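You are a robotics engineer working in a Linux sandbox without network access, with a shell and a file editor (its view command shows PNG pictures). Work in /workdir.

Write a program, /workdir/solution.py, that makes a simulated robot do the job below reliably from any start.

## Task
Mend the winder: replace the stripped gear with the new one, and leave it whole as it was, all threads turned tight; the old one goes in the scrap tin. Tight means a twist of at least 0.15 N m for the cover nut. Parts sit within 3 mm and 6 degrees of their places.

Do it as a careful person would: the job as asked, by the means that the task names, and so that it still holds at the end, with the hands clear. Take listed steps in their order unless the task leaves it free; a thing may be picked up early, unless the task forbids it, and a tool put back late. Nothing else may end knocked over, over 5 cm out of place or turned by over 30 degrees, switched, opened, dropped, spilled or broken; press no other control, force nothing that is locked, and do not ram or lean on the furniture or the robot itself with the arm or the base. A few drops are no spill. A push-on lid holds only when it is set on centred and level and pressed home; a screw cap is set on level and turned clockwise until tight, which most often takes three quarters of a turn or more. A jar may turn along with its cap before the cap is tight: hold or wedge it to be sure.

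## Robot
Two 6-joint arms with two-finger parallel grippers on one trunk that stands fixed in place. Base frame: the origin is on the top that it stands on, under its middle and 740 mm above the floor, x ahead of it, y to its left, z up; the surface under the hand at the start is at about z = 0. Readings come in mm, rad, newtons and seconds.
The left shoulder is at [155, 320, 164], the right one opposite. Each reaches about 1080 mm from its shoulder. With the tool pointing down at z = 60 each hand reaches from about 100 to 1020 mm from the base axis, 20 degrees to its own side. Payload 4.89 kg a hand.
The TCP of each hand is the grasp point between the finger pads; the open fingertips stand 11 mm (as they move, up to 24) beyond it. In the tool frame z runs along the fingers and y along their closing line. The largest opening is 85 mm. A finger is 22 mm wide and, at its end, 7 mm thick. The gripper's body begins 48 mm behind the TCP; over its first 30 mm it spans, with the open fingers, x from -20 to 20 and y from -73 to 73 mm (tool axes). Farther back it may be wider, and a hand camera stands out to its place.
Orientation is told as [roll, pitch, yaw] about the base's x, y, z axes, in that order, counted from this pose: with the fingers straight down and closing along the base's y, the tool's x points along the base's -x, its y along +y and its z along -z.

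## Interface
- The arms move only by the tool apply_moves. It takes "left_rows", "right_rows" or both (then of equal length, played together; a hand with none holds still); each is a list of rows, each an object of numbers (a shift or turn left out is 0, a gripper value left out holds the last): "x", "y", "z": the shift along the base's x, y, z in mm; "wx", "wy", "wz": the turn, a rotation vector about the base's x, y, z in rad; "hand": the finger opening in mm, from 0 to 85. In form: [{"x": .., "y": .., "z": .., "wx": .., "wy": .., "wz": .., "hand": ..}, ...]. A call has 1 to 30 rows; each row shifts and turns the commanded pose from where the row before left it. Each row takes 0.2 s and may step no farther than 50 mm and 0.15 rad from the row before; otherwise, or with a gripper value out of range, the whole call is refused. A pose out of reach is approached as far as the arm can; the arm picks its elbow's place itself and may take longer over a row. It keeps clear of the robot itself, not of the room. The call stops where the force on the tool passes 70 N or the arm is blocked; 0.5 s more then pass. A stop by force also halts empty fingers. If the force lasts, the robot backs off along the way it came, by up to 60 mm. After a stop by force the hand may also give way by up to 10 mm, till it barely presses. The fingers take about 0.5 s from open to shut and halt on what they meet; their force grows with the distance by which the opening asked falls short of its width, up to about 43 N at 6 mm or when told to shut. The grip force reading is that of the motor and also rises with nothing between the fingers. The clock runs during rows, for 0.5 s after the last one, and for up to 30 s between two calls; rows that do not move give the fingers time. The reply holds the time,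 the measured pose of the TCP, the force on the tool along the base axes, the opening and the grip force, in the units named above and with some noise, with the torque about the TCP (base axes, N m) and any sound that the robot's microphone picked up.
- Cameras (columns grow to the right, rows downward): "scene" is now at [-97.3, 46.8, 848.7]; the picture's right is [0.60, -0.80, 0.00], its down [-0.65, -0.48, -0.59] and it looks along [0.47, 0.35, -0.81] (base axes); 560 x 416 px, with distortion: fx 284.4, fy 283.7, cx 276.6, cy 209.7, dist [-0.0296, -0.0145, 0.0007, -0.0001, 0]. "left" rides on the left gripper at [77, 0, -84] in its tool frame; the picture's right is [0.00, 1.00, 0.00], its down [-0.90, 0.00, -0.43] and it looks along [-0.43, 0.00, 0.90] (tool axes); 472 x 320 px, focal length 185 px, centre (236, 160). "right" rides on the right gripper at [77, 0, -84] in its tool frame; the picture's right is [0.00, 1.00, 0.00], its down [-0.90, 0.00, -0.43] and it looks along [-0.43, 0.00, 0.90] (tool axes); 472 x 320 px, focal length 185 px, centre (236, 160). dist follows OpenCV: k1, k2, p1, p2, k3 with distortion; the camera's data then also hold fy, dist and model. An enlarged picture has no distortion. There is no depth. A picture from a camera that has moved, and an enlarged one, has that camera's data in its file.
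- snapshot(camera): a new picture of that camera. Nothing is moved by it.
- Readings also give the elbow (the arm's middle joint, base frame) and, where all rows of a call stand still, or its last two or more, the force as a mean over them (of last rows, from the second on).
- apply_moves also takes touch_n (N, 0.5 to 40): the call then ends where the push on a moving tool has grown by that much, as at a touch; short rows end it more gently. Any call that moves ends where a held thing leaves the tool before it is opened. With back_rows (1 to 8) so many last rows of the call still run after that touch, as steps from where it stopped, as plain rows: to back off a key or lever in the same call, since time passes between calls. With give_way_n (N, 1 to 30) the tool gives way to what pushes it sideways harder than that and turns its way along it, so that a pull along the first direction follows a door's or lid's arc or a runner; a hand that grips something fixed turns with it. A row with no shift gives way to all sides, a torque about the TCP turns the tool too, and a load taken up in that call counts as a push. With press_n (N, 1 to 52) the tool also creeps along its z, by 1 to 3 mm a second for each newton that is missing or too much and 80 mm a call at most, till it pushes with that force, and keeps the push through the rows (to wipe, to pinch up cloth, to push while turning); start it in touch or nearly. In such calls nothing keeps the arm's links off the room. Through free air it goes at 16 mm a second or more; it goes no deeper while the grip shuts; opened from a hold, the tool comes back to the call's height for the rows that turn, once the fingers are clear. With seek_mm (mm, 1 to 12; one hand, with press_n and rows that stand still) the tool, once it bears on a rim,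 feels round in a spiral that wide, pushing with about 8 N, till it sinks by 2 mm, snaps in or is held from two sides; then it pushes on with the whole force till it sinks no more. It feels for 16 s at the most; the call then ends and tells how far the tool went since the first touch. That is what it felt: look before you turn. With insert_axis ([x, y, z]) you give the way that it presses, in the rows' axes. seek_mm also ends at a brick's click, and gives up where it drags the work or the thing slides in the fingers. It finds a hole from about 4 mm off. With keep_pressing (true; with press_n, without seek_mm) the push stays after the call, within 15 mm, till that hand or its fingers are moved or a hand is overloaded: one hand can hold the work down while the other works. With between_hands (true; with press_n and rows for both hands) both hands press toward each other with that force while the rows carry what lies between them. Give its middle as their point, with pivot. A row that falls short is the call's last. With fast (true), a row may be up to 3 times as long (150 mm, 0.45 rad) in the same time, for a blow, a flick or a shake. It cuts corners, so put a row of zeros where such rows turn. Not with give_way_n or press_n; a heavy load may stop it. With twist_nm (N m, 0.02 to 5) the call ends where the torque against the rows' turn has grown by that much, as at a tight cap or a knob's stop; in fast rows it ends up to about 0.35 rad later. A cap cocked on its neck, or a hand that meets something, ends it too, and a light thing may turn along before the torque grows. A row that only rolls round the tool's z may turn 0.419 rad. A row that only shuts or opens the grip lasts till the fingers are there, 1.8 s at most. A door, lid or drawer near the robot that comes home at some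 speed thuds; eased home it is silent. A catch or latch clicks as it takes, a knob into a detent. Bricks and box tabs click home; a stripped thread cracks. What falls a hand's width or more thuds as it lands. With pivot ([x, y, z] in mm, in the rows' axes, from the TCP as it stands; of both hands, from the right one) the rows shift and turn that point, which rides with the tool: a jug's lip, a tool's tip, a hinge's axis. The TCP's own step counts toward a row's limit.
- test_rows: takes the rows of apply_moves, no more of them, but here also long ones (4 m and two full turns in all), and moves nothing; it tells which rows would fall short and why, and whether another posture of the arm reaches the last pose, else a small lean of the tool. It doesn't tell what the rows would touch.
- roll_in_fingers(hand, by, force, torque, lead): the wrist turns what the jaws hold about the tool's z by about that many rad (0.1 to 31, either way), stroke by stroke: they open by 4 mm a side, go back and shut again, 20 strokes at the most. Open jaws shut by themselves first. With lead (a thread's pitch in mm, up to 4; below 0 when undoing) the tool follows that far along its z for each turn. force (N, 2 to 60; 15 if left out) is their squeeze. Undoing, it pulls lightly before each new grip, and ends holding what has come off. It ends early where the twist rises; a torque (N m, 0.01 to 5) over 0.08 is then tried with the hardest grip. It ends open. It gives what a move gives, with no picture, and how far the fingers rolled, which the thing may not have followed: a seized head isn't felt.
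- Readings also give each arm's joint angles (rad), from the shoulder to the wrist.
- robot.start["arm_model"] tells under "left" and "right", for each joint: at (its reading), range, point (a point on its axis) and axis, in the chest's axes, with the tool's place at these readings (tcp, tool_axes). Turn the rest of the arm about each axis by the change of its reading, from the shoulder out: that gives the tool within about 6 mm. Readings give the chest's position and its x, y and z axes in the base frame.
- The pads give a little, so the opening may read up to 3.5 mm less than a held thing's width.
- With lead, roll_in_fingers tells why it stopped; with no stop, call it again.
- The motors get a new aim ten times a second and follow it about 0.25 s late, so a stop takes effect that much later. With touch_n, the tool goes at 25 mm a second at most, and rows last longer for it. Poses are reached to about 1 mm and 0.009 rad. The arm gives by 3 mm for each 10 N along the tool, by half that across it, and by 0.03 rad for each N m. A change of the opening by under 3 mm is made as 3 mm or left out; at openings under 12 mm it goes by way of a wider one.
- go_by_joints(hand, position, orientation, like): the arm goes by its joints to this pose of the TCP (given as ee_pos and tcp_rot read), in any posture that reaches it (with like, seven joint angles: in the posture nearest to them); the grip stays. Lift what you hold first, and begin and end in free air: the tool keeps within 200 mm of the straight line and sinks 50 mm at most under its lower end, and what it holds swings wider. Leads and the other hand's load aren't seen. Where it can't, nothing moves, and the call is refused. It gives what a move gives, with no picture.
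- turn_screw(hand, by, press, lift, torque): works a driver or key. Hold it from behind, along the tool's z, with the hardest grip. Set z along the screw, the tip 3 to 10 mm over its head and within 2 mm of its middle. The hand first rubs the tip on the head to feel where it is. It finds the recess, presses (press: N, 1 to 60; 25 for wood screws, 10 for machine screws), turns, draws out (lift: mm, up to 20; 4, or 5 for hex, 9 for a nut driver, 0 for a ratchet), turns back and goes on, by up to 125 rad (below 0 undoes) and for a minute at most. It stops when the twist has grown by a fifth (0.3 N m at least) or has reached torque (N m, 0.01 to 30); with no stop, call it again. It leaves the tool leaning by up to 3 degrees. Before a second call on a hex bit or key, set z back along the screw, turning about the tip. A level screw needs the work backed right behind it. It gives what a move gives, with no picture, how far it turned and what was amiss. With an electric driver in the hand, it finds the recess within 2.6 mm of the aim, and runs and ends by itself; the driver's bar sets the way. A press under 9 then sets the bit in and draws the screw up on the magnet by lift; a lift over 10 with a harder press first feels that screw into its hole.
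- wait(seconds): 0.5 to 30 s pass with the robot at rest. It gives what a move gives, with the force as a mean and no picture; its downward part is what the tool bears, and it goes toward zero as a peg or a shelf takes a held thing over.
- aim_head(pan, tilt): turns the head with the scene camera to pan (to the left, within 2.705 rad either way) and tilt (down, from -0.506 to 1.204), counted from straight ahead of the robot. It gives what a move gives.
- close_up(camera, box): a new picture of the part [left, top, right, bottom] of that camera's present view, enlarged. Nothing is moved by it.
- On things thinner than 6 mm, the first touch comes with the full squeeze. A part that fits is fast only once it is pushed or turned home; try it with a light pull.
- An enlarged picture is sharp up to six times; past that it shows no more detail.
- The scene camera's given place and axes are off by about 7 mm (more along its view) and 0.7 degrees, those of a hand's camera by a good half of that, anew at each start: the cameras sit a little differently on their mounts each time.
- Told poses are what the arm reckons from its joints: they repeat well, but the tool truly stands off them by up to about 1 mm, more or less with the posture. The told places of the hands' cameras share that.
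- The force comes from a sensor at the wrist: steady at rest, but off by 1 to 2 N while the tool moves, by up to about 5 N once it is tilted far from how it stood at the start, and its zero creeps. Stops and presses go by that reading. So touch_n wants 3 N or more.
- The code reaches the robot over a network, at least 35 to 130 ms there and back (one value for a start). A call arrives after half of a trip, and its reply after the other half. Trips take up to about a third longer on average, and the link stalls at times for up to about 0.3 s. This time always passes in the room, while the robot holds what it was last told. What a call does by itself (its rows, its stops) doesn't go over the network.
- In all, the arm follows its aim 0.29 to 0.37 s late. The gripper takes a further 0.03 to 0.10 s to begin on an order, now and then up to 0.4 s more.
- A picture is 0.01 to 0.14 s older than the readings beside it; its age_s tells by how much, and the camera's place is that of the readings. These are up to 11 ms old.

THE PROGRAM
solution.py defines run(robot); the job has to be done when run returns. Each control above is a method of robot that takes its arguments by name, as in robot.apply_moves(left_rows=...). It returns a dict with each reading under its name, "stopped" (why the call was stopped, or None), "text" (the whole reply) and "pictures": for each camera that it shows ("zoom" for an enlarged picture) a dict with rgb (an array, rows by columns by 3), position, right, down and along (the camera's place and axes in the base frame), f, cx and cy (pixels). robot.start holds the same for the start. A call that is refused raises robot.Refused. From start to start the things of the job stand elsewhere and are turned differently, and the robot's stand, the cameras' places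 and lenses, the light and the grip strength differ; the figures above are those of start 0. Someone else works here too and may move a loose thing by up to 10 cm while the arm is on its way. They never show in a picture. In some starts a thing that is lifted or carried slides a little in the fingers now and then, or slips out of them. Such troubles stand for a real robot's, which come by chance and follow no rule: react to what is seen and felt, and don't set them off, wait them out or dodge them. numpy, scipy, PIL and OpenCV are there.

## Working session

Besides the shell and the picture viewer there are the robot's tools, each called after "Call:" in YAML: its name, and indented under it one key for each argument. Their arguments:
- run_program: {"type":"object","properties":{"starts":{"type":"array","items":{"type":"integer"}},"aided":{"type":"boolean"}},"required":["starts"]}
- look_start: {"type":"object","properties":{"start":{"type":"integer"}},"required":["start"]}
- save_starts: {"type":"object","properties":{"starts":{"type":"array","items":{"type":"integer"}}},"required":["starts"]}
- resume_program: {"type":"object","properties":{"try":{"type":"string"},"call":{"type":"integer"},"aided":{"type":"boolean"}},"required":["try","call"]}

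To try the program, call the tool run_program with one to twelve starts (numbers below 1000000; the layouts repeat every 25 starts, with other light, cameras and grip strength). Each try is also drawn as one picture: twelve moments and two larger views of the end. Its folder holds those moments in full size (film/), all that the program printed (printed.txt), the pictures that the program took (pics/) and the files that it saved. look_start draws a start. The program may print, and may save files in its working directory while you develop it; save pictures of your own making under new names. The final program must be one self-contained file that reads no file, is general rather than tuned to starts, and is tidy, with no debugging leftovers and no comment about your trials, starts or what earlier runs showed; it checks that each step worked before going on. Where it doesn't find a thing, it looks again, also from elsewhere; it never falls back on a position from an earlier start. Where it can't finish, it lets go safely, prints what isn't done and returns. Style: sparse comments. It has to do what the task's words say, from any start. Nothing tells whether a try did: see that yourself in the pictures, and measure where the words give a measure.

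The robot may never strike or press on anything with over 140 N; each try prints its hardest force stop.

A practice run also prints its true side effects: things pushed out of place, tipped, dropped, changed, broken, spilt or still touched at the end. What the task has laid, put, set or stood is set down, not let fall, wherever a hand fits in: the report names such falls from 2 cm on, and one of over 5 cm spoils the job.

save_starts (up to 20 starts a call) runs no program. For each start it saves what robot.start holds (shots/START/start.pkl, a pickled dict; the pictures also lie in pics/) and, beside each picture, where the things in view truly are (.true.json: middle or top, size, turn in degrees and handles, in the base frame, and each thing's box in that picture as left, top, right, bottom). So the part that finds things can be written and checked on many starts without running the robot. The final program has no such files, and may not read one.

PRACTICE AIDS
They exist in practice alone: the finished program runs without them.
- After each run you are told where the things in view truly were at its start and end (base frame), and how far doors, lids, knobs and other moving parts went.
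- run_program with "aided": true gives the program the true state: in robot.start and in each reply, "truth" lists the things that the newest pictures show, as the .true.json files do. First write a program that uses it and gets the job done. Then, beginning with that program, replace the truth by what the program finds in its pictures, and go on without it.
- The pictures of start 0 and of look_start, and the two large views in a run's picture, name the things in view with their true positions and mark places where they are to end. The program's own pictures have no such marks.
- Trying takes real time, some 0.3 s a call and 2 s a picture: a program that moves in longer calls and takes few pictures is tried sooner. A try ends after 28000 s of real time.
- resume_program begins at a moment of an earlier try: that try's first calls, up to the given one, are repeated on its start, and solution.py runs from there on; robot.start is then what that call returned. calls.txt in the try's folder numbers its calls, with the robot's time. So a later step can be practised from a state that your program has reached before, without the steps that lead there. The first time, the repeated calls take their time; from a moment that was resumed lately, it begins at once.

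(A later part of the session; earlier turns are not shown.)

```bash
cd /workdir/runs; sed -n '/ c136 /,/ c144 /p' 016_start44/log.txt | grep -v "view\|  test" | cut -c1-170; echo; sed -n '/ c226 /,/ c237 /p' 016_start44/log.txt | grep -v "view\|  test" | cut -c1-140;  echo; sed -n '/ c324 /,/ c336 /p' 016_start33/log.txt | grep -v "view\|  test" | cut -c1-170
```

```text
 228.3 c136     < check_hold cover True at [310.5 200.2  76.2] y-0 t0 ERR [ 0.4 -0.3 -0.4] true y0 t1 [(0.98, 0.74)] d [ 0.41  0.15 -0.02] [0.  0.4 0.3]
 231.6 c138       mv l 11  p [391.3, -108.4, 46.6] [0.001, -0.009, 1.571] F [-1.0, -0.1, -1.3] Mz 0.01 g 12.0  
 233.0 c139       mv l 6 {'touch_n': 4.0} p [391.3, -108.3, 39.2] [0.001, -0.009, 1.569] F [-1.0, 0.3, -1.0] Mz -0.01 g 12.0  row 4 (left hand): the force on the tool cha
 233.0 c139 SNAG the cover did not come to stand
 233.0 c139   > regroup 
 235.7 c140       mv l 10 {'touch_n': 10} p [391.0, -108.5, 79.9] [0.001, -0.009, 1.569] F [-1.1, 0.2, -1.8] Mz 0.0 g 12.0  
 235.7 c140   < regroup     
 235.7 c140   > park cover
 235.7 c141     < check_hold cover True at [ 390.8 -101.8   46.6] y-0 t5 ERR [-0.2 -0.5  0.7] true y0 t5 [(0.8, 0.76)] d [-1.57  0.11 -0.59] [0.  4.8 0.1]
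 237.2 c143       mv l 2  p [391.5, -110.0, 46.2] [-0.002, -0.085, 1.569] F [-0.9, 0.1, -1.4] Mz -0.01 g 12.0  
 239.0 c144       mv l 6 {'touch_n': 4.0} p [391.5, -109.9, 33.6] [0.002, -0.089, 1.569] F [-1.0, -0.3, -0.4] Mz -0.01 g 12.0  row 6 (left hand): the force on the tool ch

 324.0 c226     < check_hold cover True at [310.6 200.8  75.5] y-0 t0 ERR [-0.3  0.1 -0.9] true y0 t0 [(0.98, 0.76)] d [0.12 0.1  0.05] [ 0.
 324.0 c226   < bring cover  at [310.6 200.8  75.5] y-0 t0 ERR [-0.3  0.1 -0.9] true y0 t0  
 324.0 c226   > offer cover
 325.4 c227       mv l 2  p [311.3, 193.1, 104.2] [-0.007, 0.001, 1.567] F [-0.5, -0.1, -1.4] Mz 0.0 g 12.0  
 327.5 c228       mv l 9 {'touch_n': 4.0} p [310.9, 193.3, 84.3] [-0.004, 0.0, 1.567] F [-1.6, -0.3, -1.9] Mz 0.01 g 12.0  row 7 (left hand)
 328.4 c229       mv l 1  p [311.1, 193.8, 85.7] [0.0, 0.002, 1.567] F [-3.5, -0.2, -2.2] Mz 0.0 g 12.0  
 329.4 c230       mv l 2  p [311.2, 193.9, 86.6] [0.003, 0.0, 1.569] F [-4.8, 0.3, -2.9] Mz 0.03 g 12.0  
 330.6 c231       mv l 5 {'touch_n': 4.0} p [311.3, 193.4, 84.4] [0.002, 0.0, 1.569] F [-1.8, -0.1, -1.4] Mz 0.01 g 12.0  row 3 (left hand):
 331.5 c232       mv l 1  p [311.4, 194.0, 85.6] [0.005, 0.002, 1.569] F [-3.5, -1.7, -2.3] Mz 0.04 g 12.0  
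 332.6 c233       mv l 2  p [311.1, 193.9, 86.7] [0.002, 0.0, 1.569] F [-3.8, -2.7, -2.5] Mz -0.02 g 12.0  
 333.8 c234       mv l 5 {'touch_n': 4.0} p [311.1, 193.8, 83.8] [0.002, 0.0, 1.569] F [-3.9, -2.4, -2.6] Mz 0.02 g 12.0  row 3 (left hand):
 334.7 c235       mv l 1  p [311.3, 193.9, 85.6] [0.005, 0.003, 1.569] F [-5.4, -4.4, -3.6] Mz 0.04 g 12.0  
 335.8 c236       mv l 2  p [311.1, 193.9, 86.3] [-0.002, -0.005, 1.569] F [-5.3, -0.8, -3.1] Mz 0.01 g 12.0  
 337.0 c237       mv l 5 {'touch_n': 4.0} p [311.3, 193.9, 86.1] [0.003, -0.005, 1.569] F [-3.5, -0.9, -1.8] Mz 0.0 g 12.0  row 2 (left hand

 486.6 c324     < sight core True at [149.7 129.3   0. ] y0 t0 ERR [-0.3  0.3  0. ] true y-5 t0 [(1.0, 0.68)] 
 487.6 c325       mv l 1  p [149.7, 129.4, 111.2] [0.0, 0.0, -1.567] F [-0.2, 0.4, 0.1] Mz 0.01 g 52.8  
 487.6 c325   < line_up core  at [149.7 129.3   0. ] y0 t0 ERR [-0.3  0.3  0. ] true y-5 t0  
 487.6 c325   > close_on core
 491.5 c326       mv l 16 {'touch_n': 5} p [149.8, 129.6, 50.5] [0.0, 0.0, -1.567] F [-0.2, 0.3, 0.3] Mz 0.03 g 52.8  
 493.2 c327       mv l 1  p [149.8, 129.6, 50.6] [0.0, 0.0, -1.567] F [-0.5, 0.5, 0.5] Mz 0.02 g 33.1  
 493.2 c327   < close_on core  at [149.7 129.3   0. ] y0 t0 ERR [-0.3  0.3  0. ] true y-5 t0  
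 495.0 c328       mv l 5 {'touch_n': 8} p [149.7, 129.9, 70.5] [0.0, 0.0, -1.567] F [0.2, 0.1, -0.9] Mz 0.01 g 33.1  
 495.0 c328   < take core  at [149.7 129.6  19.9] y0 t0 ERR [-0.3  0.6 19.9] true y-5 t0  
 497.6 c330       mv l 9  p [307.9, 289.6, 126.6] [0.0, -0.002, -1.567] F [-0.9, 0.4, 0.3] Mz 0.03 g 32.5  
 497.6 c331     < sight winder True at [308.7 250.3   0. ] y0 t0 ERR [-0.2  0.8  0.5] true y0 t0 [(1.0, 0.19)] 
 497.6 c332     < check_hold core False at [307.9 289.2  76. ] y0 t0 ERR [-0.1 -0.7  9. ] true y-5 t0 [(0.38, 0.5), (0.36, 0.52), (0.36, 0.52)] d [0. 0. 0.] [0. 0. 0.]
 497.6 c332   < bring core  at [307.9 289.2  76. ] y0 t0 ERR [-0.1 -0.7  9. ] true y-5 t0  
 497.6 c332   > offer core
 498.9 c333       mv l 2  p [308.6, 290.0, 120.2] [0.0, -0.002, -1.567] F [-0.5, 0.5, 0.5] Mz 0.03 g 32.5  
 500.4 c334       mv l 6 {'touch_n': 4.0} p [309.2, 290.0, 112.8] [0.0, -0.002, -1.567] F [0.3, -0.2, 1.7] Mz 0.03 g 32.5  row 5 (left hand): the force on the tool change
 501.3 c335       mv l 1  p [308.3, 290.8, 114.4] [0.0, -0.002, -1.567] F [0.1, 0.6, -0.2] Mz 0.01 g 32.5  
 502.4 c336       mv l 2  p [307.8, 290.9, 115.0] [-0.001, 0.002, -1.56] F [0.5, 0.3, -0.2] Mz 0.0 g 32.5  
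```

```bash
cd /workdir; ls; ls dev; wc -l dev/p*.py
```

```text
all_truth.txt
dev
dev_bak_016
pics
runs
shots
solution.py
start0
build.py
dims.py
dv.py
e1.py
e2.py
e3.py
e4.py
e5.py
e6.py
e7.py
e8.py
lib0.py
lib1.py
lv.py
mo.pkl
mo2.pkl
mont.py
p1.py
p2.py
p3.py
p4.py
p5.py
pm.py
sol.py
t1.py
t10.py
t11.py
t12.py
t13.py
t14.py
t15.py
t16.py
t17.py
t18.py
t2.py
t3.py
t4.py
t5.py
t6.py
t7.py
t8.py
t9.py
tail.py
tail_drop.py
v2.py
vcore.py
  359 dev/p1.py
  145 dev/p2.py
  161 dev/p3.py
  204 dev/p4.py
  431 dev/p5.py
   14 dev/pm.py
 1314 total
```

```bash
cd /workdir; cat dev/p1.py
```

```text
"""Mends the ball winder: the left hand takes it apart and rebuilds it, the right one holds it down."""
import functools
import itertools
import math
from collections import namedtuple

import cv2
import numpy as np
from scipy.spatial import ConvexHull, cKDTree
from scipy.spatial.transform import Rotation

UP = np.array([0.0, 0.0, 1.0])
DOWN = np.diag([-1.0, 1.0, -1.0])
QUARTER = math.pi / 2


# Frames

def turn(vector):
    return Rotation.from_rotvec(vector).as_matrix()


def pose(place=(0, 0, 0), axes=np.eye(3)):
    frame = np.eye(4)
    frame[:3, :3], frame[:3, 3] = axes, place
    return frame


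def flat(x, y, z=0.0, yaw=0.0):
    return pose((x, y, z), turn(UP * yaw))


def tipped(by):
    return pose(axes=turn((0, by, 0)))


def put(frame, points):
    return np.asarray(points, float) @ frame[:3, :3].T + frame[:3, 3]


def yaw_of(frame):
    return math.atan2(frame[1, 0] - frame[0, 1], frame[0, 0] + frame[1, 1])


def tilt_of(frame):
    return math.acos(min(1.0, max(-1.0, frame[2, 2])))


# Shapes: edges to look for, and convex blocks that hide things and must not be hit

TEAL, RED, AMBER = (-1, 0.3, 0.7), (1, -1, 0), (1, 0, -1)
LIGHT, DARK, WHITE = (0.3, 0.35, 0.35), (-0.33, -0.33, -0.33), (0, 0.2, 0.8)
Shape = namedtuple("Shape", "edges blocks holes", defaults=[()])


def edges(points, normals, tint, drop, blur):
    """Rows of: point, outward normal, colour weights, wall height under the point (-1: skip the near side), blur."""
    n = len(points)
    return np.column_stack([points, normals, np.tile(tint, (n, 1)), np.full(n, drop), np.full(n, blur)])


def ring(radius, z, tint, at=(0, 0), drop=0.0, n=60, lobe=0.0, blur=0.0):
    a = np.arange(n) * 2 * np.pi / n
    r = radius + lobe * np.cos(10 * a)
    b = a + np.arctan(10 * lobe * np.sin(10 * a) / r)
    points = np.column_stack([at[0] + r * np.cos(a), at[1] + r * np.sin(a), np.full(n, z)])
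    return edges(points, np.column_stack([np.cos(b), np.sin(b), np.zeros(n)]), tint, drop, blur)


def line(a, b, z, normal, tint, drop=0.0, n=30):
    return edges(np.linspace((*a, z), (*b, z), n), np.tile([*normal, 0], (n, 1)), tint, drop, 0.0)


def rectangle(x, y0, y1, z, tint, drop=0.0, n=30, corner=4.0):
    ends = [line((corner - x, y), (x - corner, y), z, (0, out), tint, drop, n) for y, out in ((y0, -1), (y1, 1))]
    sides = [line((out * x, y0 + corner), (out * x, y1 - corner), z, (out, 0), tint, drop, n) for out in (-1, 1)]
    return np.vstack(ends + sides)


def brick(xs, ys, zs):
    return np.array([(x, y, z) for x in xs for y in ys for z in zs], float)


def drum(radius, z0, z1, at=(0, 0), top=None):
    return np.vstack([ring(radius, z0, DARK, at, n=16)[:, :3], ring(top or radius, z1, DARK, at, n=16)[:, :3]])


def mouth(radius, z, at=(0, 0)):
    """The rim of a hole; it opens downward if it lies at z = 0, else upward."""
    return ring(radius, z, DARK, at, n=12)[:, :3]


def shape(edge_sets, blocks, holes=()):
    return Shape(np.vstack(edge_sets), blocks, holes)


def fingertip(gap):
    """How far the fingertips stand beyond the TCP."""
    return math.sqrt(57.1 ** 2 - (gap / 2 - 4.9) ** 2) - 32.7


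def finger_blocks(gap):
    g, t = gap / 2, fingertip(gap)
    links = [(11, [(g, t), (g + 7, t), (g + 7, t - 39), (g, t - 39)]),
             (8, [(g + 7, t - 10), (g + 12, t - 14), (g + 22, t - 44), (g + 22, t - 56), (g + 2, t - 56), (g + 2, t - 36)]),
             (19.5, [(g + 1, t - 47), (g + 14, t - 45), (g + 14, t - 57), (19, -82), (7, -76)]),
             (12, [(g + 14, t - 43), (g + 27, t - 43), (g + 36, -70), (g + 30, -85), (25, -85)])]
    blocks = [np.array([(x, side * y, z) for x in (-w, w) for y, z in corners]) for w, corners in links for side in (-1, 1)]
    return blocks + [brick((-20, 20), (-36, 36), (-56, -90))]


PAD_FRAME = pose(axes=np.array([[0, 0, 1], [1, 0, 0], [0, 1, 0.0]]))


def pad_edges(gap):
    g, t = gap / 2 + 0.3, fingertip(gap) - 2.1
    return np.vstack([edge for s in (-1, 1) for edge in (
        line((s * (g + 1.5), t), (s * (g + 5.3), t), 11, (0, 1), DARK, n=6),
        line((s * g, t - 3), (s * g, t - 30), -11, (-s, 0), DARK, n=10),
        line((s * (g + 6.3), t - 2), (s * (g + 6.3), t - 10), 11, (s, 0), DARK, n=6))])


# Vision

MOUNT_SPREAD = np.array([0.012, 0.012, 0.012, 5, 5, 6])
TABLE_COLOUR = np.float32([150, 140, 115])


def camera_frame(picture):
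    axes = np.column_stack([picture[k] for k in ("right", "down", "along")])
    return pose(picture["position"], Rotation.from_matrix(axes).as_matrix())


class View:
    """A picture with its camera; `roof` holds, for each pixel, the height under which things are hidden."""

    def __init__(self, picture, mount, tool, gap, gain=1.0):
        self.rgb = picture["rgb"] * np.float32(gain)
        self.soft = cv2.GaussianBlur(self.rgb, (0, 0), 0.8)
        self.told = camera_frame(picture)
        self.f = np.array([picture["f"], picture.get("fy", picture["f"])])
        self.centre = np.array([picture["cx"], picture["cy"]]) - 0.5
        self.tool, self.gap = tool, gap
        self.remount(mount)

    def remount(self, mount):
        frame = self.told @ pose(mount[3:], turn(mount[:3]))
        self.place, self.axes = frame[:3, 3], frame[:3, :3]
        self.open = np.full(self.rgb.shape[:2], -99, np.float32)
        self.roof = self.open.copy()
        for block in finger_blocks(self.gap):
            self.paint(self.roof, put(self.tool, block), 999)

    @property
    def bare(self):
        """Mask of the pixels that look like the table."""
        ratio = np.log((self.soft + 4) / (TABLE_COLOUR + 4))
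        return cv2.medianBlur(((np.ptp(ratio, axis=2) < 0.14) & (np.abs(ratio.mean(2) + 0.18) < 0.47)).astype(np.uint8), 3)

    def paint(self, canvas, points, value):
        if np.min((points - self.place) @ self.axes[:, 2]) > 1:
            corners = np.clip(self.project(points), -9000, 9000).round().astype(np.int32)
            cv2.fillConvexPoly(canvas, cv2.convexHull(corners), float(value))

    def roof_with(self, blocks):
        roof = self.open.copy()
        for block in sorted(blocks, key=lambda b: b[:, 2].min()):
            self.paint(roof, block, block[:, 2].min())
        return np.maximum(roof, self.roof)

    def project(self, points):
        q = (points - self.place) @ self.axes
        return q[..., :2] / np.maximum(q[..., 2:], 1.0) * self.f + self.centre

    def hit(self, pixels, z):
        q = (np.asarray(pixels, float) - self.centre) / self.f
        ray = np.concatenate([q, np.ones_like(q[..., :1])], -1) @ self.axes.T
        return self.place + ray * (z - self.place[2]) / np.minimum(ray[..., 2:], -1e-3)


def sample(image, pixels, border=None):
    p = pixels.astype(np.float32)
    if border is None:
        return cv2.remap(image, p[..., 0], p[..., 1], cv2.INTER_LINEAR, borderMode=cv2.BORDER_REPLICATE)
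    return cv2.remap(image, p[..., 0], p[..., 1], cv2.INTER_NEAREST, borderValue=border)


def outline(model, frame, view):
    """The edge points as this view sees them: world points, pixels, outward pixel normals, px per mm, usable."""
    points, normals, drop = put(frame, model[:, :3]), model[:, 3:6] @ frame[:3, :3].T, model[:, 9]
    facing = np.sum((view.place - points) * normals, 1) > 0
    points = points - np.outer(facing * np.maximum(drop, 0), frame[:3, 2])
    uv = view.project(points)
    along = view.project(points + np.cross(frame[:3, 2], normals) * 0.2) - uv
    across = along[:, ::-1] * (1, -1) / (np.linalg.norm(along, axis=1, keepdims=True) + 1e-9)
    across *= np.sign(np.sum((view.project(points + normals * 0.2) - uv) * across, 1))[:, None]
    scale = view.f[0] / np.maximum((points - view.place) @ view.axes[:, 2], 1)
    return points, uv, across, scale, ~(facing & (drop < 0))


def match(model, frame, view, roof, reach):
    """Looks across each model edge for the picture's edge: points, slopes, misses (mm), weights, in sight, px per mm."""
    points, uv, across, scale, usable = outline(model, frame, view)
    blur = model[:, 10] * scale
    wide = blur > 0
    span = np.maximum(reach * scale, 2.0)
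    step = np.maximum(np.maximum(span / 12, 0.5), blur / 4)
    offsets = step[:, None] * np.arange(-16, 17)
    probe = uv[:, None] + offsets[..., None] * across[:, None]
    side = (across[:, ::-1] * (-1, 1) * np.maximum(blur / 2, 0.5)[:, None])[:, None]
    colour = np.mean([sample(view.soft, probe + k * side) for k in (-2, -1, 0, 1, 2)], 0)
    profile = np.einsum("nkc,nc->nk", colour, model[:, 6:9]).astype(np.float32)
    if wide.any():
        profile[wide] = cv2.GaussianBlur(profile[wide], (0, 1), 3)
    level = put(frame, model[:, :3])[:, 2:] - 1
    beside = uv[:, None] + ((2 + scale * 0.7 + blur)[:, None] * (-1, 0, 1))[..., None] * across[:, None]
    usable &= (sample(roof, beside, 999) < level).all(1)
    clear = sample(roof, probe, 999) < level
    fall, offsets = profile[:, :-2] - profile[:, 2:], offsets[:, 2:-2]
    peak = fall[:, 1:-1] >= np.maximum(fall[:, :-2], fall[:, 2:])
    peak &= (np.abs(offsets) <= span[:, None]) & clear[:, :-4] & clear[:, 4:]
    best = np.argmax(np.where(peak, fall[:, 1:-1] * (1 - 0.4 * (offsets / span[:, None]) ** 2), -1), 1)
    i = np.arange(len(uv))
    a, b, c = fall[i, best], fall[i, best + 1], fall[i, best + 2]
    shift = offsets[i, best] + step * np.clip(0.5 * (a - c) / np.minimum(a - 2 * b + c, -1e-6), -1, 1)
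    strength = peak[i, best] * b / np.where(wide, 0.6, np.minimum(2 * step, 2.5))
    q = (points - view.place) @ view.axes
    slope = np.column_stack([across, -np.sum(across * q[:, :2], 1) / np.maximum(q[:, 2], 1)]) @ view.axes.T
    weight = usable * (strength > 2) * np.minimum(strength / 8, 1) * np.minimum(scale / 1.5, 1) ** 2 / (1 + model[:, 10])
    return points, slope, shift / scale, weight, usable, scale


def fit(form, frame, views, spread, reaches, others=(), mount=None):
    """Moves the frame within `spread` (mm and rad, own axes), and the camera mount if given, till the edges agree.

    Returns the frame, the share of the edges in sight that were found, and the share that is in sight."""
    moved = np.zeros(12) if mount is None else np.r_[np.zeros(6), mount]
    prior = 1 / np.maximum(np.r_[spread, MOUNT_SPREAD * (mount is not None)], 1e-6) ** 2
    for reach in reaches:
        rows, blocks = [], [put(frame, block) for block in form.blocks] + list(others)
        for view in views:
            sights = [(form.edges, frame, view.roof_with(blocks), 1)]
            if mount is not None:
                sights.append((pad_edges(view.gap), view.tool @ PAD_FRAME, view.open, 0))
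            for model, at, roof, own in sights:
                points, slope, miss, weight, usable, scale = match(model, at, view, roof, reach)
                of_frame = np.hstack([slope @ at[:3, :3], np.cross(points - at[:3, 3], slope) @ at[:3, :3]])
                of_camera = -np.hstack([np.cross(points - view.place, slope) @ view.axes, slope @ view.axes])
                rows.append((np.hstack([of_frame * own, of_camera]), miss, weight, usable, scale))
        slopes, miss, weight, seen, scale = map(np.concatenate, zip(*rows))
        step = np.zeros(12)
        for width in (reach, reach / 2, reach / 3, reach / 4):
            w = weight / (1 + ((miss - slopes @ step) / width) ** 2) ** 2 / max(0.7, reach / 3) ** 2
            step = np.linalg.solve((slopes.T * w) @ slopes + np.diag(prior), (slopes.T * w) @ miss - prior * moved)
        moved += step
        frame = frame @ pose(step[:3], turn(step[3:6]))
        if mount is not None:
            mount[:] = moved[6:]
            for view in views:
                view.remount(mount)
    found = (weight > 0) & (np.abs(miss - slopes @ step) < np.maximum(0.6 * reaches[-1], 0.6 / scale))
    return frame, found.sum() / max(seen.sum(), 1), seen.mean()


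# Finding a part that may lie any way up, by its colour and its outline

def likeness(view, colour):
    """From 1, where the picture is within one of the colour's bounds of (brightness, redness, blueness), to -1."""
    level = np.log(view.soft + 6)
    tone = np.dstack([level.mean(2), level[..., 0] - level[..., 1], level[..., 2] - level[..., 1]])
    margins = [np.minimum(tone - low, high - tone) / np.float32([0.2, 0.03, 0.03]) for low, high in np.float32(colour)]
    return np.clip(np.min(margins, 3).max(0), -1, 1)


def blobs(part, views, others, centre, cell=5.0):
    """Points where the views agree on a patch of the part's colour and size, the clearest first."""
    steps, levels = np.arange(-520, 521, cell), np.arange(10.0, 100, 12)
    grid = np.stack(np.meshgrid(centre[0] + steps, centre[1] + steps, levels, indexing="ij"), -1)
    marks, size = np.zeros(grid.shape[:3], np.float32), 0.7 * part.span / cell
    closed = [cv2.morphologyEx(likeness(view, part.colour), cv2.MORPH_CLOSE, np.ones((5, 5))) for view in views]
    roofs = [view.roof_with(others) for view in views]
    for k, z in enumerate(levels):
        total = count = 0
        for view, like, roof in zip(views, closed, roofs):
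            uv = view.project(grid[:, :, k])
            shown = sample(roof, uv, 999) < z
            total, count = total + shown * (sample(like, uv) + 1), count + shown
        plan = np.float32(total / np.maximum(count, 2))
        marks[..., k] = cv2.GaussianBlur(plan, (0, 0), 0.5 * size) - cv2.GaussianBlur(plan, (0, 0), 1.3 * size)
    found = []
    while marks.max() > 0.3 and len(found) < 10:
        found.append(grid[np.unravel_index(np.argmax(marks), marks.shape)])
        marks[np.linalg.norm(grid[..., :2] - found[-1][:2], axis=3) < part.span + 8] = 0
    return found


class Silhouettes:
    """Rates frames of a part by how well its outline divides its colour from the rest, in views around a point."""

    SIZE = 144

    def __init__(self, part, views, others, point):
        self.part, self.point, self.patches, self.dice = part, point, [], np.random.default_rng(0)
        self.corners = np.vstack(part.form.blocks)
        plans = [cv2.convexHull(np.float32(block[:, :2])) for block in others]
        self.propped = any(cv2.pointPolygonTest(plan, tuple(point[:2]), True) > -part.span for plan in plans)
        for view in views:
            scale = self.SIZE / (3 * part.span + 20) * ((point - view.place) @ view.axes[:, 2]) / view.f[0]
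            shift = self.SIZE / 2 - scale * view.project(point)
            uv = (np.stack(np.meshgrid(*[np.arange(self.SIZE)] * 2), -1) - shift) / scale
            shown = sample(view.roof_with(others), uv, 999) < point[2]
            if scale > 0 and shown.mean() > 0.4:
                self.patches.append((view, scale, shift, sample(likeness(view, part.colour), uv) * shown))

    def rate(self, frame):
        marks = []
        for view, scale, shift, like in self.patches:
            def corners(points):
                return np.int32(8 * (view.project(put(frame, points)) * scale + shift))
            inside = np.zeros(like.shape, np.uint8)
            for block in self.part.form.blocks:
                cv2.fillConvexPoly(inside, cv2.convexHull(corners(block)), 1, shift=3)
            from_above = (view.place - frame[:3, 3]) @ frame[:3, 2] > 0
            for hole in self.part.form.holes:
                if from_above == (hole[0, 2] > 0):
                    cv2.fillConvexPoly(inside, corners(hole), 0, shift=3)
            rim = cv2.dilate(inside, np.ones((9, 9))) - inside
            marks.append(cv2.mean(like, inside)[0] - cv2.mean(like, rim)[0])
        return sum(marks) / 2 / max(len(marks), 2)

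    def rested(self, frame):
        """The frame set on the table, unless it is well above it and something else may bear the part."""
        lowest = put(frame, self.corners)[:, 2].min()
        return pose(UP * (max(0, 12 - lowest) if self.propped and lowest > 6 else -lowest)) @ frame

    def polish(self, frame, leaning, sizes):
        """Shifts and turns the frame by ever smaller steps while that helps; returns the mark, the frame, `leaning`."""
        mark, free = self.rate(frame), np.array([1, 1, 1, leaning, leaning, 1])
        for size in sizes:
            for _ in range(10):
                before, ways = mark, np.linalg.qr(self.dice.normal(size=(6, 6)))[0] * free
                for step in np.vstack([ways, -ways]) * size:
                    middle = put(frame, self.part.middle)
                    trial = self.rested(pose(middle + step[:3] * self.part.span, turn(step[3:] * 3)) @ pose(-middle) @ frame)
                    mark, frame = max((mark, frame), (self.rate(trial), trial), key=lambda option: option[0])
                if mark == before:
                    break
        return mark - 0.04 * leaning, frame, leaning

    def best(self, rounds=3):
        """The best mark and frame: at rest on the table or, near other things, also on them or leaning."""
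        part, tries = self.part, []
        high = max(self.point[2], 20 + part.height / 2)
        for tilt, (z, leaning) in itertools.product(part.rests, [(0, False)] + [(high, False), (high, True)] * self.propped):
            for yaw in np.arange(1 if part.round and math.sin(tilt) < 0.1 else 8) * math.pi / 4:
                tries.append((0, self.rested(flat(*self.point[:2], z, yaw) @ tipped(tilt) @ pose(-part.middle)), leaning))
        for count, sizes in ((None, (0.15,)), (10, (0.1, 0.05, 0.03)), (5, (0.05, 0.03, 0.015, 0.007)))[:rounds]:
            tries = sorted((self.polish(*one[1:], sizes) for one in tries[:count]), key=lambda option: -option[0])
        return tries[0][:2]
```

```bash
cd /workdir; cat dev/p2.py dev/p3.py
```

```text
def search(form, view, level, centre, radius, turning, others=(), count=4):
    """Upright frames at this height around `centre` where the picture has the most of the shape's edges."""
    size = np.linalg.norm(form.edges[:, :2], axis=1).max()
    cell = min(4.0, max(1.2, size / 22, radius / 130))
    n, pad = int(radius / cell), int(size / cell) + 2
    steps = np.arange(-n - pad, n + pad + 1) * cell
    grid = np.stack(np.meshgrid(centre[0] + steps, centre[1] + steps, indexing="ij"), -1)
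    model = form.edges[::max(1, len(form.edges) // 90)]
    layers, layer_of = np.unique(model[:, [2, 9, 6, 7, 8]], axis=0, return_inverse=True)
    roof, toward = view.roof_with(others), np.moveaxis(view.place[:2] - grid, 2, 0)
    px = cell * view.f[0] / max(np.linalg.norm(view.place - (*centre[:2], level)), 50)
    image = cv2.GaussianBlur(view.rgb, (0, 0), max(0.4, px / 2))
    by_table = 0.5 + 0.5 * np.float32(cv2.dilate(view.bare, np.ones((7, 7))))

    def normals(z, tint, side):
        uv = view.project(np.dstack([grid, np.full(grid.shape[:2], level + z)]))
        plan = cv2.GaussianBlur(sample(image, uv) @ np.float32(tint), (0, 0), 1.0)
        shown = cv2.erode((sample(roof, uv, 999) < level + z - 1).astype(np.uint8), np.ones((5, 5)))
        slope = -np.array(np.gradient(plan))
        return slope * shown * sample(by_table, uv) * (side * np.sum(slope * toward, 0) > 0) / (np.hypot(*slope) + 4)

    slopes = [normals(z, tint, -1) + (drop >= 0) * normals(z - drop, tint, 1) for z, drop, *tint in layers]
    best, best_yaw = np.full((2 * n + 1,) * 2, -1.0, np.float32), np.zeros((2 * n + 1,) * 2)
    for yaw in np.arange(0, 2 * np.pi, 2.5 * cell / size) if turning else (0.0,):
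        axes, score = turn(UP * yaw)[:2, :2], np.zeros_like(best)
        cells = np.round(model[:, :2] @ axes.T / cell).astype(int) + pad
        for (i, j), (nx, ny), layer in zip(cells, np.float32(model[:, 3:5] @ axes.T), layer_of.ravel()):
            window = slopes[layer][:, i:i + 2 * n + 1, j:j + 2 * n + 1]
            score += window[0] * nx + window[1] * ny
        best_yaw[score > best] = yaw
        best = np.maximum(best, score)
    best[np.hypot(*np.meshgrid(steps[pad:-pad], steps[pad:-pad])) > radius] = -1
    found = []
    for _ in range(count):
        i, j = np.unravel_index(np.argmax(best), best.shape)
        if best[i, j] < 0.12 * len(model):
            break
        found.append(flat(*grid[i + pad, j + pad], level, best_yaw[i, j]))
        cv2.circle(best, (int(j), int(i)), int(15 / cell), -1.0, -1)
    return found


# The parts; each has its origin at the middle of its underside, the winder and the cover on the gear's axis

PITCH, STUD_X = 1.25, 54.0
WINDER = shape(
    [rectangle(69.2, -149.2, 108.7, 16.3, TEAL, 16, 45), ring(55.8, 28.2, (0, -0.4, -0.6), (0, -80), 10, blur=1.3),
     ring(2.8, 40.7, LIGHT, (0, -80), n=16), ring(8, 19.6, AMBER, n=40)],
    [brick((-69.5, 69.5), (-149.5, 109.5), (0, 17)), drum(55, 20, 30, (0, -80)), drum(9.5, 30, 40, (0, -80)),
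     drum(9, 32, 72, (0, -122)), drum(3.3, 21, 40), drum(15, 20, 31, (0, 40)), drum(5, 31, 66, (0, 40)),
     np.vstack([drum(2, 18, 19, (0, 95)), drum(2, 100, 105, (0, 105))]), drum(9, 103, 111, (0, 113))]
    + [block for x in (-STUD_X, STUD_X) for block in (drum(8, 18, 43, (x, 0)), drum(4, 43, 57, (x, 0)))])
COVER = shape(
    [rectangle(67.8, -21.05, 55.75, 5, LIGHT), ring(4.6, 5, DARK, (-STUD_X, 0), n=20), ring(4.6, 5, DARK, (STUD_X, 0), n=20)],
    [brick((-68, 68), (-21, 56), (0, 5)), brick((-6, 6), (-18, 5), (5, 23))],
    [mouth(4.6, 5, (-STUD_X, 0)), mouth(4.6, 5, (STUD_X, 0)), mouth(6, 5, (0, 40))])
NUT = shape([ring(13.3, 17.8, DARK, n=80, lobe=0.46)], [drum(7.8, 0, 6), np.vstack([drum(9.6, 4.5, 8.5, top=13.5), drum(13.5, 19, 20, top=11)])], [mouth(3.5, 0)])
HELD_NUT = shape([ring(13.3, 17.8, DARK, drop=-1, n=80, lobe=0.46), ring(11.4, 20, DARK, n=80, lobe=0.46)], NUT.blocks)
CORE = shape([ring(27.7, 4.2, RED, drop=3), ring(14.9, 74.5, RED, drop=-1, n=30)], [drum(28, 0, 5), drum(18.5, 6, 76, top=14.5)])
NEW_GEAR, OLD_GEAR = (
    shape([ring(25, 10.2, tint, blur=1.8), ring(4.1, 22, DARK, n=30)], [drum(25, 0, 10), drum(9.4, 11.5, 22)], [mouth(3.5, 0), mouth(3.5, 22)])
    for tint in (WHITE, AMBER))
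TIN = shape(
    [rectangle(57, -47, 47, 25, DARK, 23, corner=14)],
    [brick((-57, 57), (-47, 47), (0, 4))] + [brick((s * 52, s * 57), (-47, 47), (3, 25)) for s in (-1, 1)]
    + [brick((-57, 57), (s * 42, s * 47), (3, 25)) for s in (-1, 1)])


def skin(blocks, spacing=6.0):
    """Points all over the surface of convex blocks."""
    points = []
    for block in blocks:
        for corners in block[ConvexHull(block).simplices]:
            n = math.ceil(np.linalg.norm(corners - np.roll(corners, 1, 0), axis=1).max() / spacing * 1.5)
            points.append(np.array([(i, j, n - i - j) for i in range(n + 1) for j in range(n + 1 - i)]) @ corners / n)
    points = np.vstack(points)
    return points[np.unique(np.round(points / spacing), axis=0, return_index=True)[1]]


class Part:
    """A thing, where it is (`local`, in the frame of what it is `on`), its seat on the winder and how it is gripped."""

    def __init__(self, name, form, seat=None, width=0.0, pinch=(0, 0, 0), entry=0.0, round_=True, held_form=None):
        self.name, self.form, self.held_form, self.round = name, form, held_form or form, round_
        self.seat, self.width, self.pinch, self.entry = seat, width, np.array(pinch, float), entry
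        self.points = skin(form.blocks, 5.0)
        self.height = self.points[:, 2].max()
        self.radius = np.linalg.norm(self.points[:, :2], axis=1).max()
        self.middle = (self.points.min(0) + self.points.max(0)) / 2
        self.span = np.linalg.norm(self.points - self.middle, axis=1).max()
        self.on, self.local, self.lost = None, None, False

    @property
    def frame(self):
        return self.local if self.on is None else self.on.frame @ self.local

    def place(self, frame, on=None):
        self.on, self.local = on, frame if on is None else np.linalg.inv(on.frame) @ frame

    @property
    def blocks(self):
        frame = self.frame
        return [put(frame, block) for block in self.form.blocks]


def moved(form, frame):
    model = form.edges.copy()
    model[:, :3], model[:, 3:6] = put(frame, model[:, :3]), model[:, 3:6] @ frame[:3, :3].T
    return Shape(model, [put(frame, block) for block in form.blocks])


def joined(base, parts):
    """One shape of a base and the parts on their seats."""
    forms = [base] + [moved(part.form, part.seat) for part in parts]
    return shape([form.edges for form in forms], [block for form in forms for block in form.blocks])


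class Table:
    """Where the table was seen bare, and points on everything unknown that stands on it."""

    CELL = 5.0

    def __init__(self, views, known, centre, foot):
        steps = np.arange(-520, 521, self.CELL)
        self.corner = centre + steps[0]
        grid = np.stack(np.meshgrid(centre[0] + steps, centre[1] + steps, 0.0, indexing="ij"), -1)[:, :, 0]
        bare, taken = np.zeros((2, *grid.shape[:2]), bool)
        for view in views:
            uv = view.project(grid)
            shown = sample(cv2.dilate(view.roof_with(known), np.ones((9, 9))), uv, 999) < -9
            shown &= np.linalg.norm(grid[..., :2] - view.place[:2], axis=2) < 1.8 * view.place[2]
            like = sample(view.bare, uv, 0) > 0
            bare |= shown & like
            taken |= shown & ~like
        self.room = cv2.distanceTransform(bare.astype(np.uint8), cv2.DIST_L2, 5) * self.CELL
        taken &= ~bare & (np.linalg.norm(grid[..., :2] - foot, axis=2) > 290) & (grid[..., 0] > foot[0] + 60)
        taken = cv2.morphologyEx(taken.astype(np.uint8), cv2.MORPH_OPEN, np.ones((5, 5)))
        grid[..., 2] = np.minimum(cv2.distanceTransform(taken, cv2.DIST_L2, 5) * self.CELL * 3, 275)
        self.points = grid[taken > 0]

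    def room_at(self, xy):
        cell = np.clip(np.round((xy - self.corner) / self.CELL).astype(int), 0, len(self.room) - 1)
        return self.room[cell[..., 0], cell[..., 1]]


# The arms; a hand's frame is upright when its fingers point down, with the camera on its -x side

FLIP = pose(axes=DOWN)
STILL = {"z": 0.0}


class Snag(Exception):
    """A step did not work out."""


class Slip(Snag):
    """The held part left the fingers."""


def raised(frame, by):
    return pose(frame[:3, 3] + UP * by, frame[:3, :3])


def lean_of(frame):
    axis = np.cross(UP, frame[:3, 2])
    return axis * tilt_of(frame) / max(np.linalg.norm(axis), 1e-9)


def wrapped(angle):
    return (angle + math.pi) % (2 * math.pi) - math.pi


def apart(a, b):
    return np.linalg.norm(a[:3, 3] - b[:3, 3])


def row(a, b):
    spin = Rotation.from_matrix(b[:3, :3] @ a[:3, :3].T).as_rotvec()
    return dict(zip(("x", "y", "z", "wx", "wy", "wz"), map(float, np.r_[b[:3, 3] - a[:3, 3], spin])))


def rows_along(frames):
    return [row(a, b) for a, b in zip(frames, frames[1:])]


@functools.lru_cache(maxsize=None)
def hand_points(gap):
    body = [drum(42, -150, -75), drum(50, -290, -150), brick((30, 98), (-23, 23), (-125, -74))]
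    return np.vstack([skin(finger_blocks(gap), 7.0), skin(body, 13.0)]) @ DOWN


class Arm:
    def __init__(self, robot, side):
        self.robot, self.side, self.reply = robot, side, robot.start
        model = robot.start["arm_model"][side]
        self.foot = np.add(robot.start["chest position"], model["point"][0])[:2]
        self.offset = np.dot(np.subtract(model["tcp"], model["point"][0]), model["axis"][1])
        self.wrist_limit = model["range"][-1][1] - 0.12
        self.aim, self.load = self.frame, None

    def read(self, key):
        return np.array(self.reply[f"{self.side}_{key}"], float)

    @property
    def frame(self):
        return pose(self.read("ee_pos"), Rotation.from_euler("xyz", self.read("tcp_rot")).as_matrix())

    @property
    def gap(self):
        return float(self.read("finger_gap"))

    @property
    def wrist(self):
        return self.read("joint angles")[-1]

    def wrist_at(self, frame):
        """The wrist's reading at this pose, give or take whole turns."""
        def swing(at):
            x, y = at[:2, 3] - self.foot
            return math.atan2(y, x) - math.asin(np.clip(self.offset / math.hypot(x, y), -1, 1))
        return wrapped(self.wrist + yaw_of(frame) - yaw_of(self.frame) - swing(frame) + swing(self.frame))

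    def between(self, a, b, step=48.0, angle=0.145):
        """Poses after a up to b, turning the way round that the wrist allows."""
        spin = wrapped(yaw_of(b) - yaw_of(a))
        spin += 2 * math.pi * round((self.wrist_at(b) - self.wrist_at(a) - spin) / (2 * math.pi))
        lean, bend = lean_of(a), lean_of(b) - lean_of(a)
        n = max(1, math.ceil(apart(a, b) / step), math.ceil((abs(spin) + np.linalg.norm(bend)) / angle))
        return [pose(a[:3, 3] + t * (b - a)[:3, 3], turn(lean + t * bend) @ turn(UP * (yaw_of(a) + t * spin)))
                for t in np.arange(1, n + 1) / n]

    def path(self, stops, step=48.0, angle=0.145):
        frames = [self.aim]
        for stop in stops:
            if not np.allclose(stop, frames[-1], atol=1e-4):
                frames += self.between(frames[-1], stop, step, angle)
        return frames

    def can_reach(self, stops):
        rows = rows_along(self.path(stops, 150.0, 0.6))
        if any(abs(self.wrist_at(stop)) > self.wrist_limit + 0.04 for stop in stops) or len(rows) > 30:
            return False
        try:
            return "every row is in reach" in self.robot.test_rows(**{self.side + "_rows": rows or [STILL]})["text"]
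        except self.robot.Refused:
            return False

    def play(self, rows, free=True, **options):
        """Plays rows; tells whether they were stopped. `free` says that the hand touches nothing fixed."""
        for first in range(0, len(rows), 30):
            chunk = rows[first:first + 30]
            if self.follow(self.robot.apply_moves(**{self.side + "_rows": chunk}, **options), chunk, free):
                return True
        return False

    def follow(self, reply, rows, free):
        """Keeps track of the commanded pose, which the rows count from."""
        self.reply = reply
        for r in rows:
            shift, spin = [r.get(k, 0) for k in "xyz"], [r.get(k, 0) for k in ("wx", "wy", "wz")]
            self.aim = pose(self.aim[:3, 3] + shift, turn(spin) @ self.aim[:3, :3])
        error = np.array(list(row(self.aim, self.frame).values()))
        astray = free and (np.linalg.norm(error[:3]) > 3 or np.linalg.norm(error[3:]) > 0.03)
        share = 1.0 if reply["stopped"] or astray else 0.5 if free else 0.0
        self.aim = pose(self.aim[:3, 3] + share * error[:3], turn(share * error[3:]) @ self.aim[:3, :3])
        if self.load and (self.gap < self.load.width - 5 or "left the tool" in (reply["stopped"] or "")):
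            raise Slip(f"the {self.load.name} left the fingers")
        return bool(reply["stopped"])

    def move(self, stops, opening=None, step=48.0):
        rows = rows_along(self.path(stops, step)) + [STILL]
        if opening is not None:
            rows[0] = dict(rows[0], hand=opening)
        if self.play(rows) or apart(self.frame, stops[-1]) > 6:
            raise Snag(f"the {self.side} arm did not get where it was sent")

    def relax(self):
        """Takes the push off whatever the hand bears on."""
        self.play([row(self.aim, self.frame), STILL], free=False)

    def lift(self, by, step=25.0):
        self.move([raised(self.aim, by)], step=step)

    def settle(self, goal, within=0.9):
        """Takes up what is left of the way by the measured pose."""
        for _ in range(3):
            error = row(self.frame, goal)
            askew = np.linalg.norm([error[k] for k in ("wx", "wy", "wz")])
            if apart(self.frame, goal) > 8 or askew > 0.1:
                self.move([goal], step=25.0)
            elif askew > 0.014:
                self.play([error, STILL])
            elif math.hypot(error["x"], error["y"]) > within or abs(error["z"]) > 2:
                self.play([{k: error[k] for k in "xyz"}, STILL])
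            else:
                return

    def feel(self, rise, force=4.0, free=True):
        """Goes straight up or down till it meets something; tells whether it did."""
        n = math.ceil(abs(rise) / 4)
        return self.play([{"z": rise / n}] * n, free, touch_n=force)

    def grip(self, opening):
        self.play([{"hand": opening}], free=False)
```

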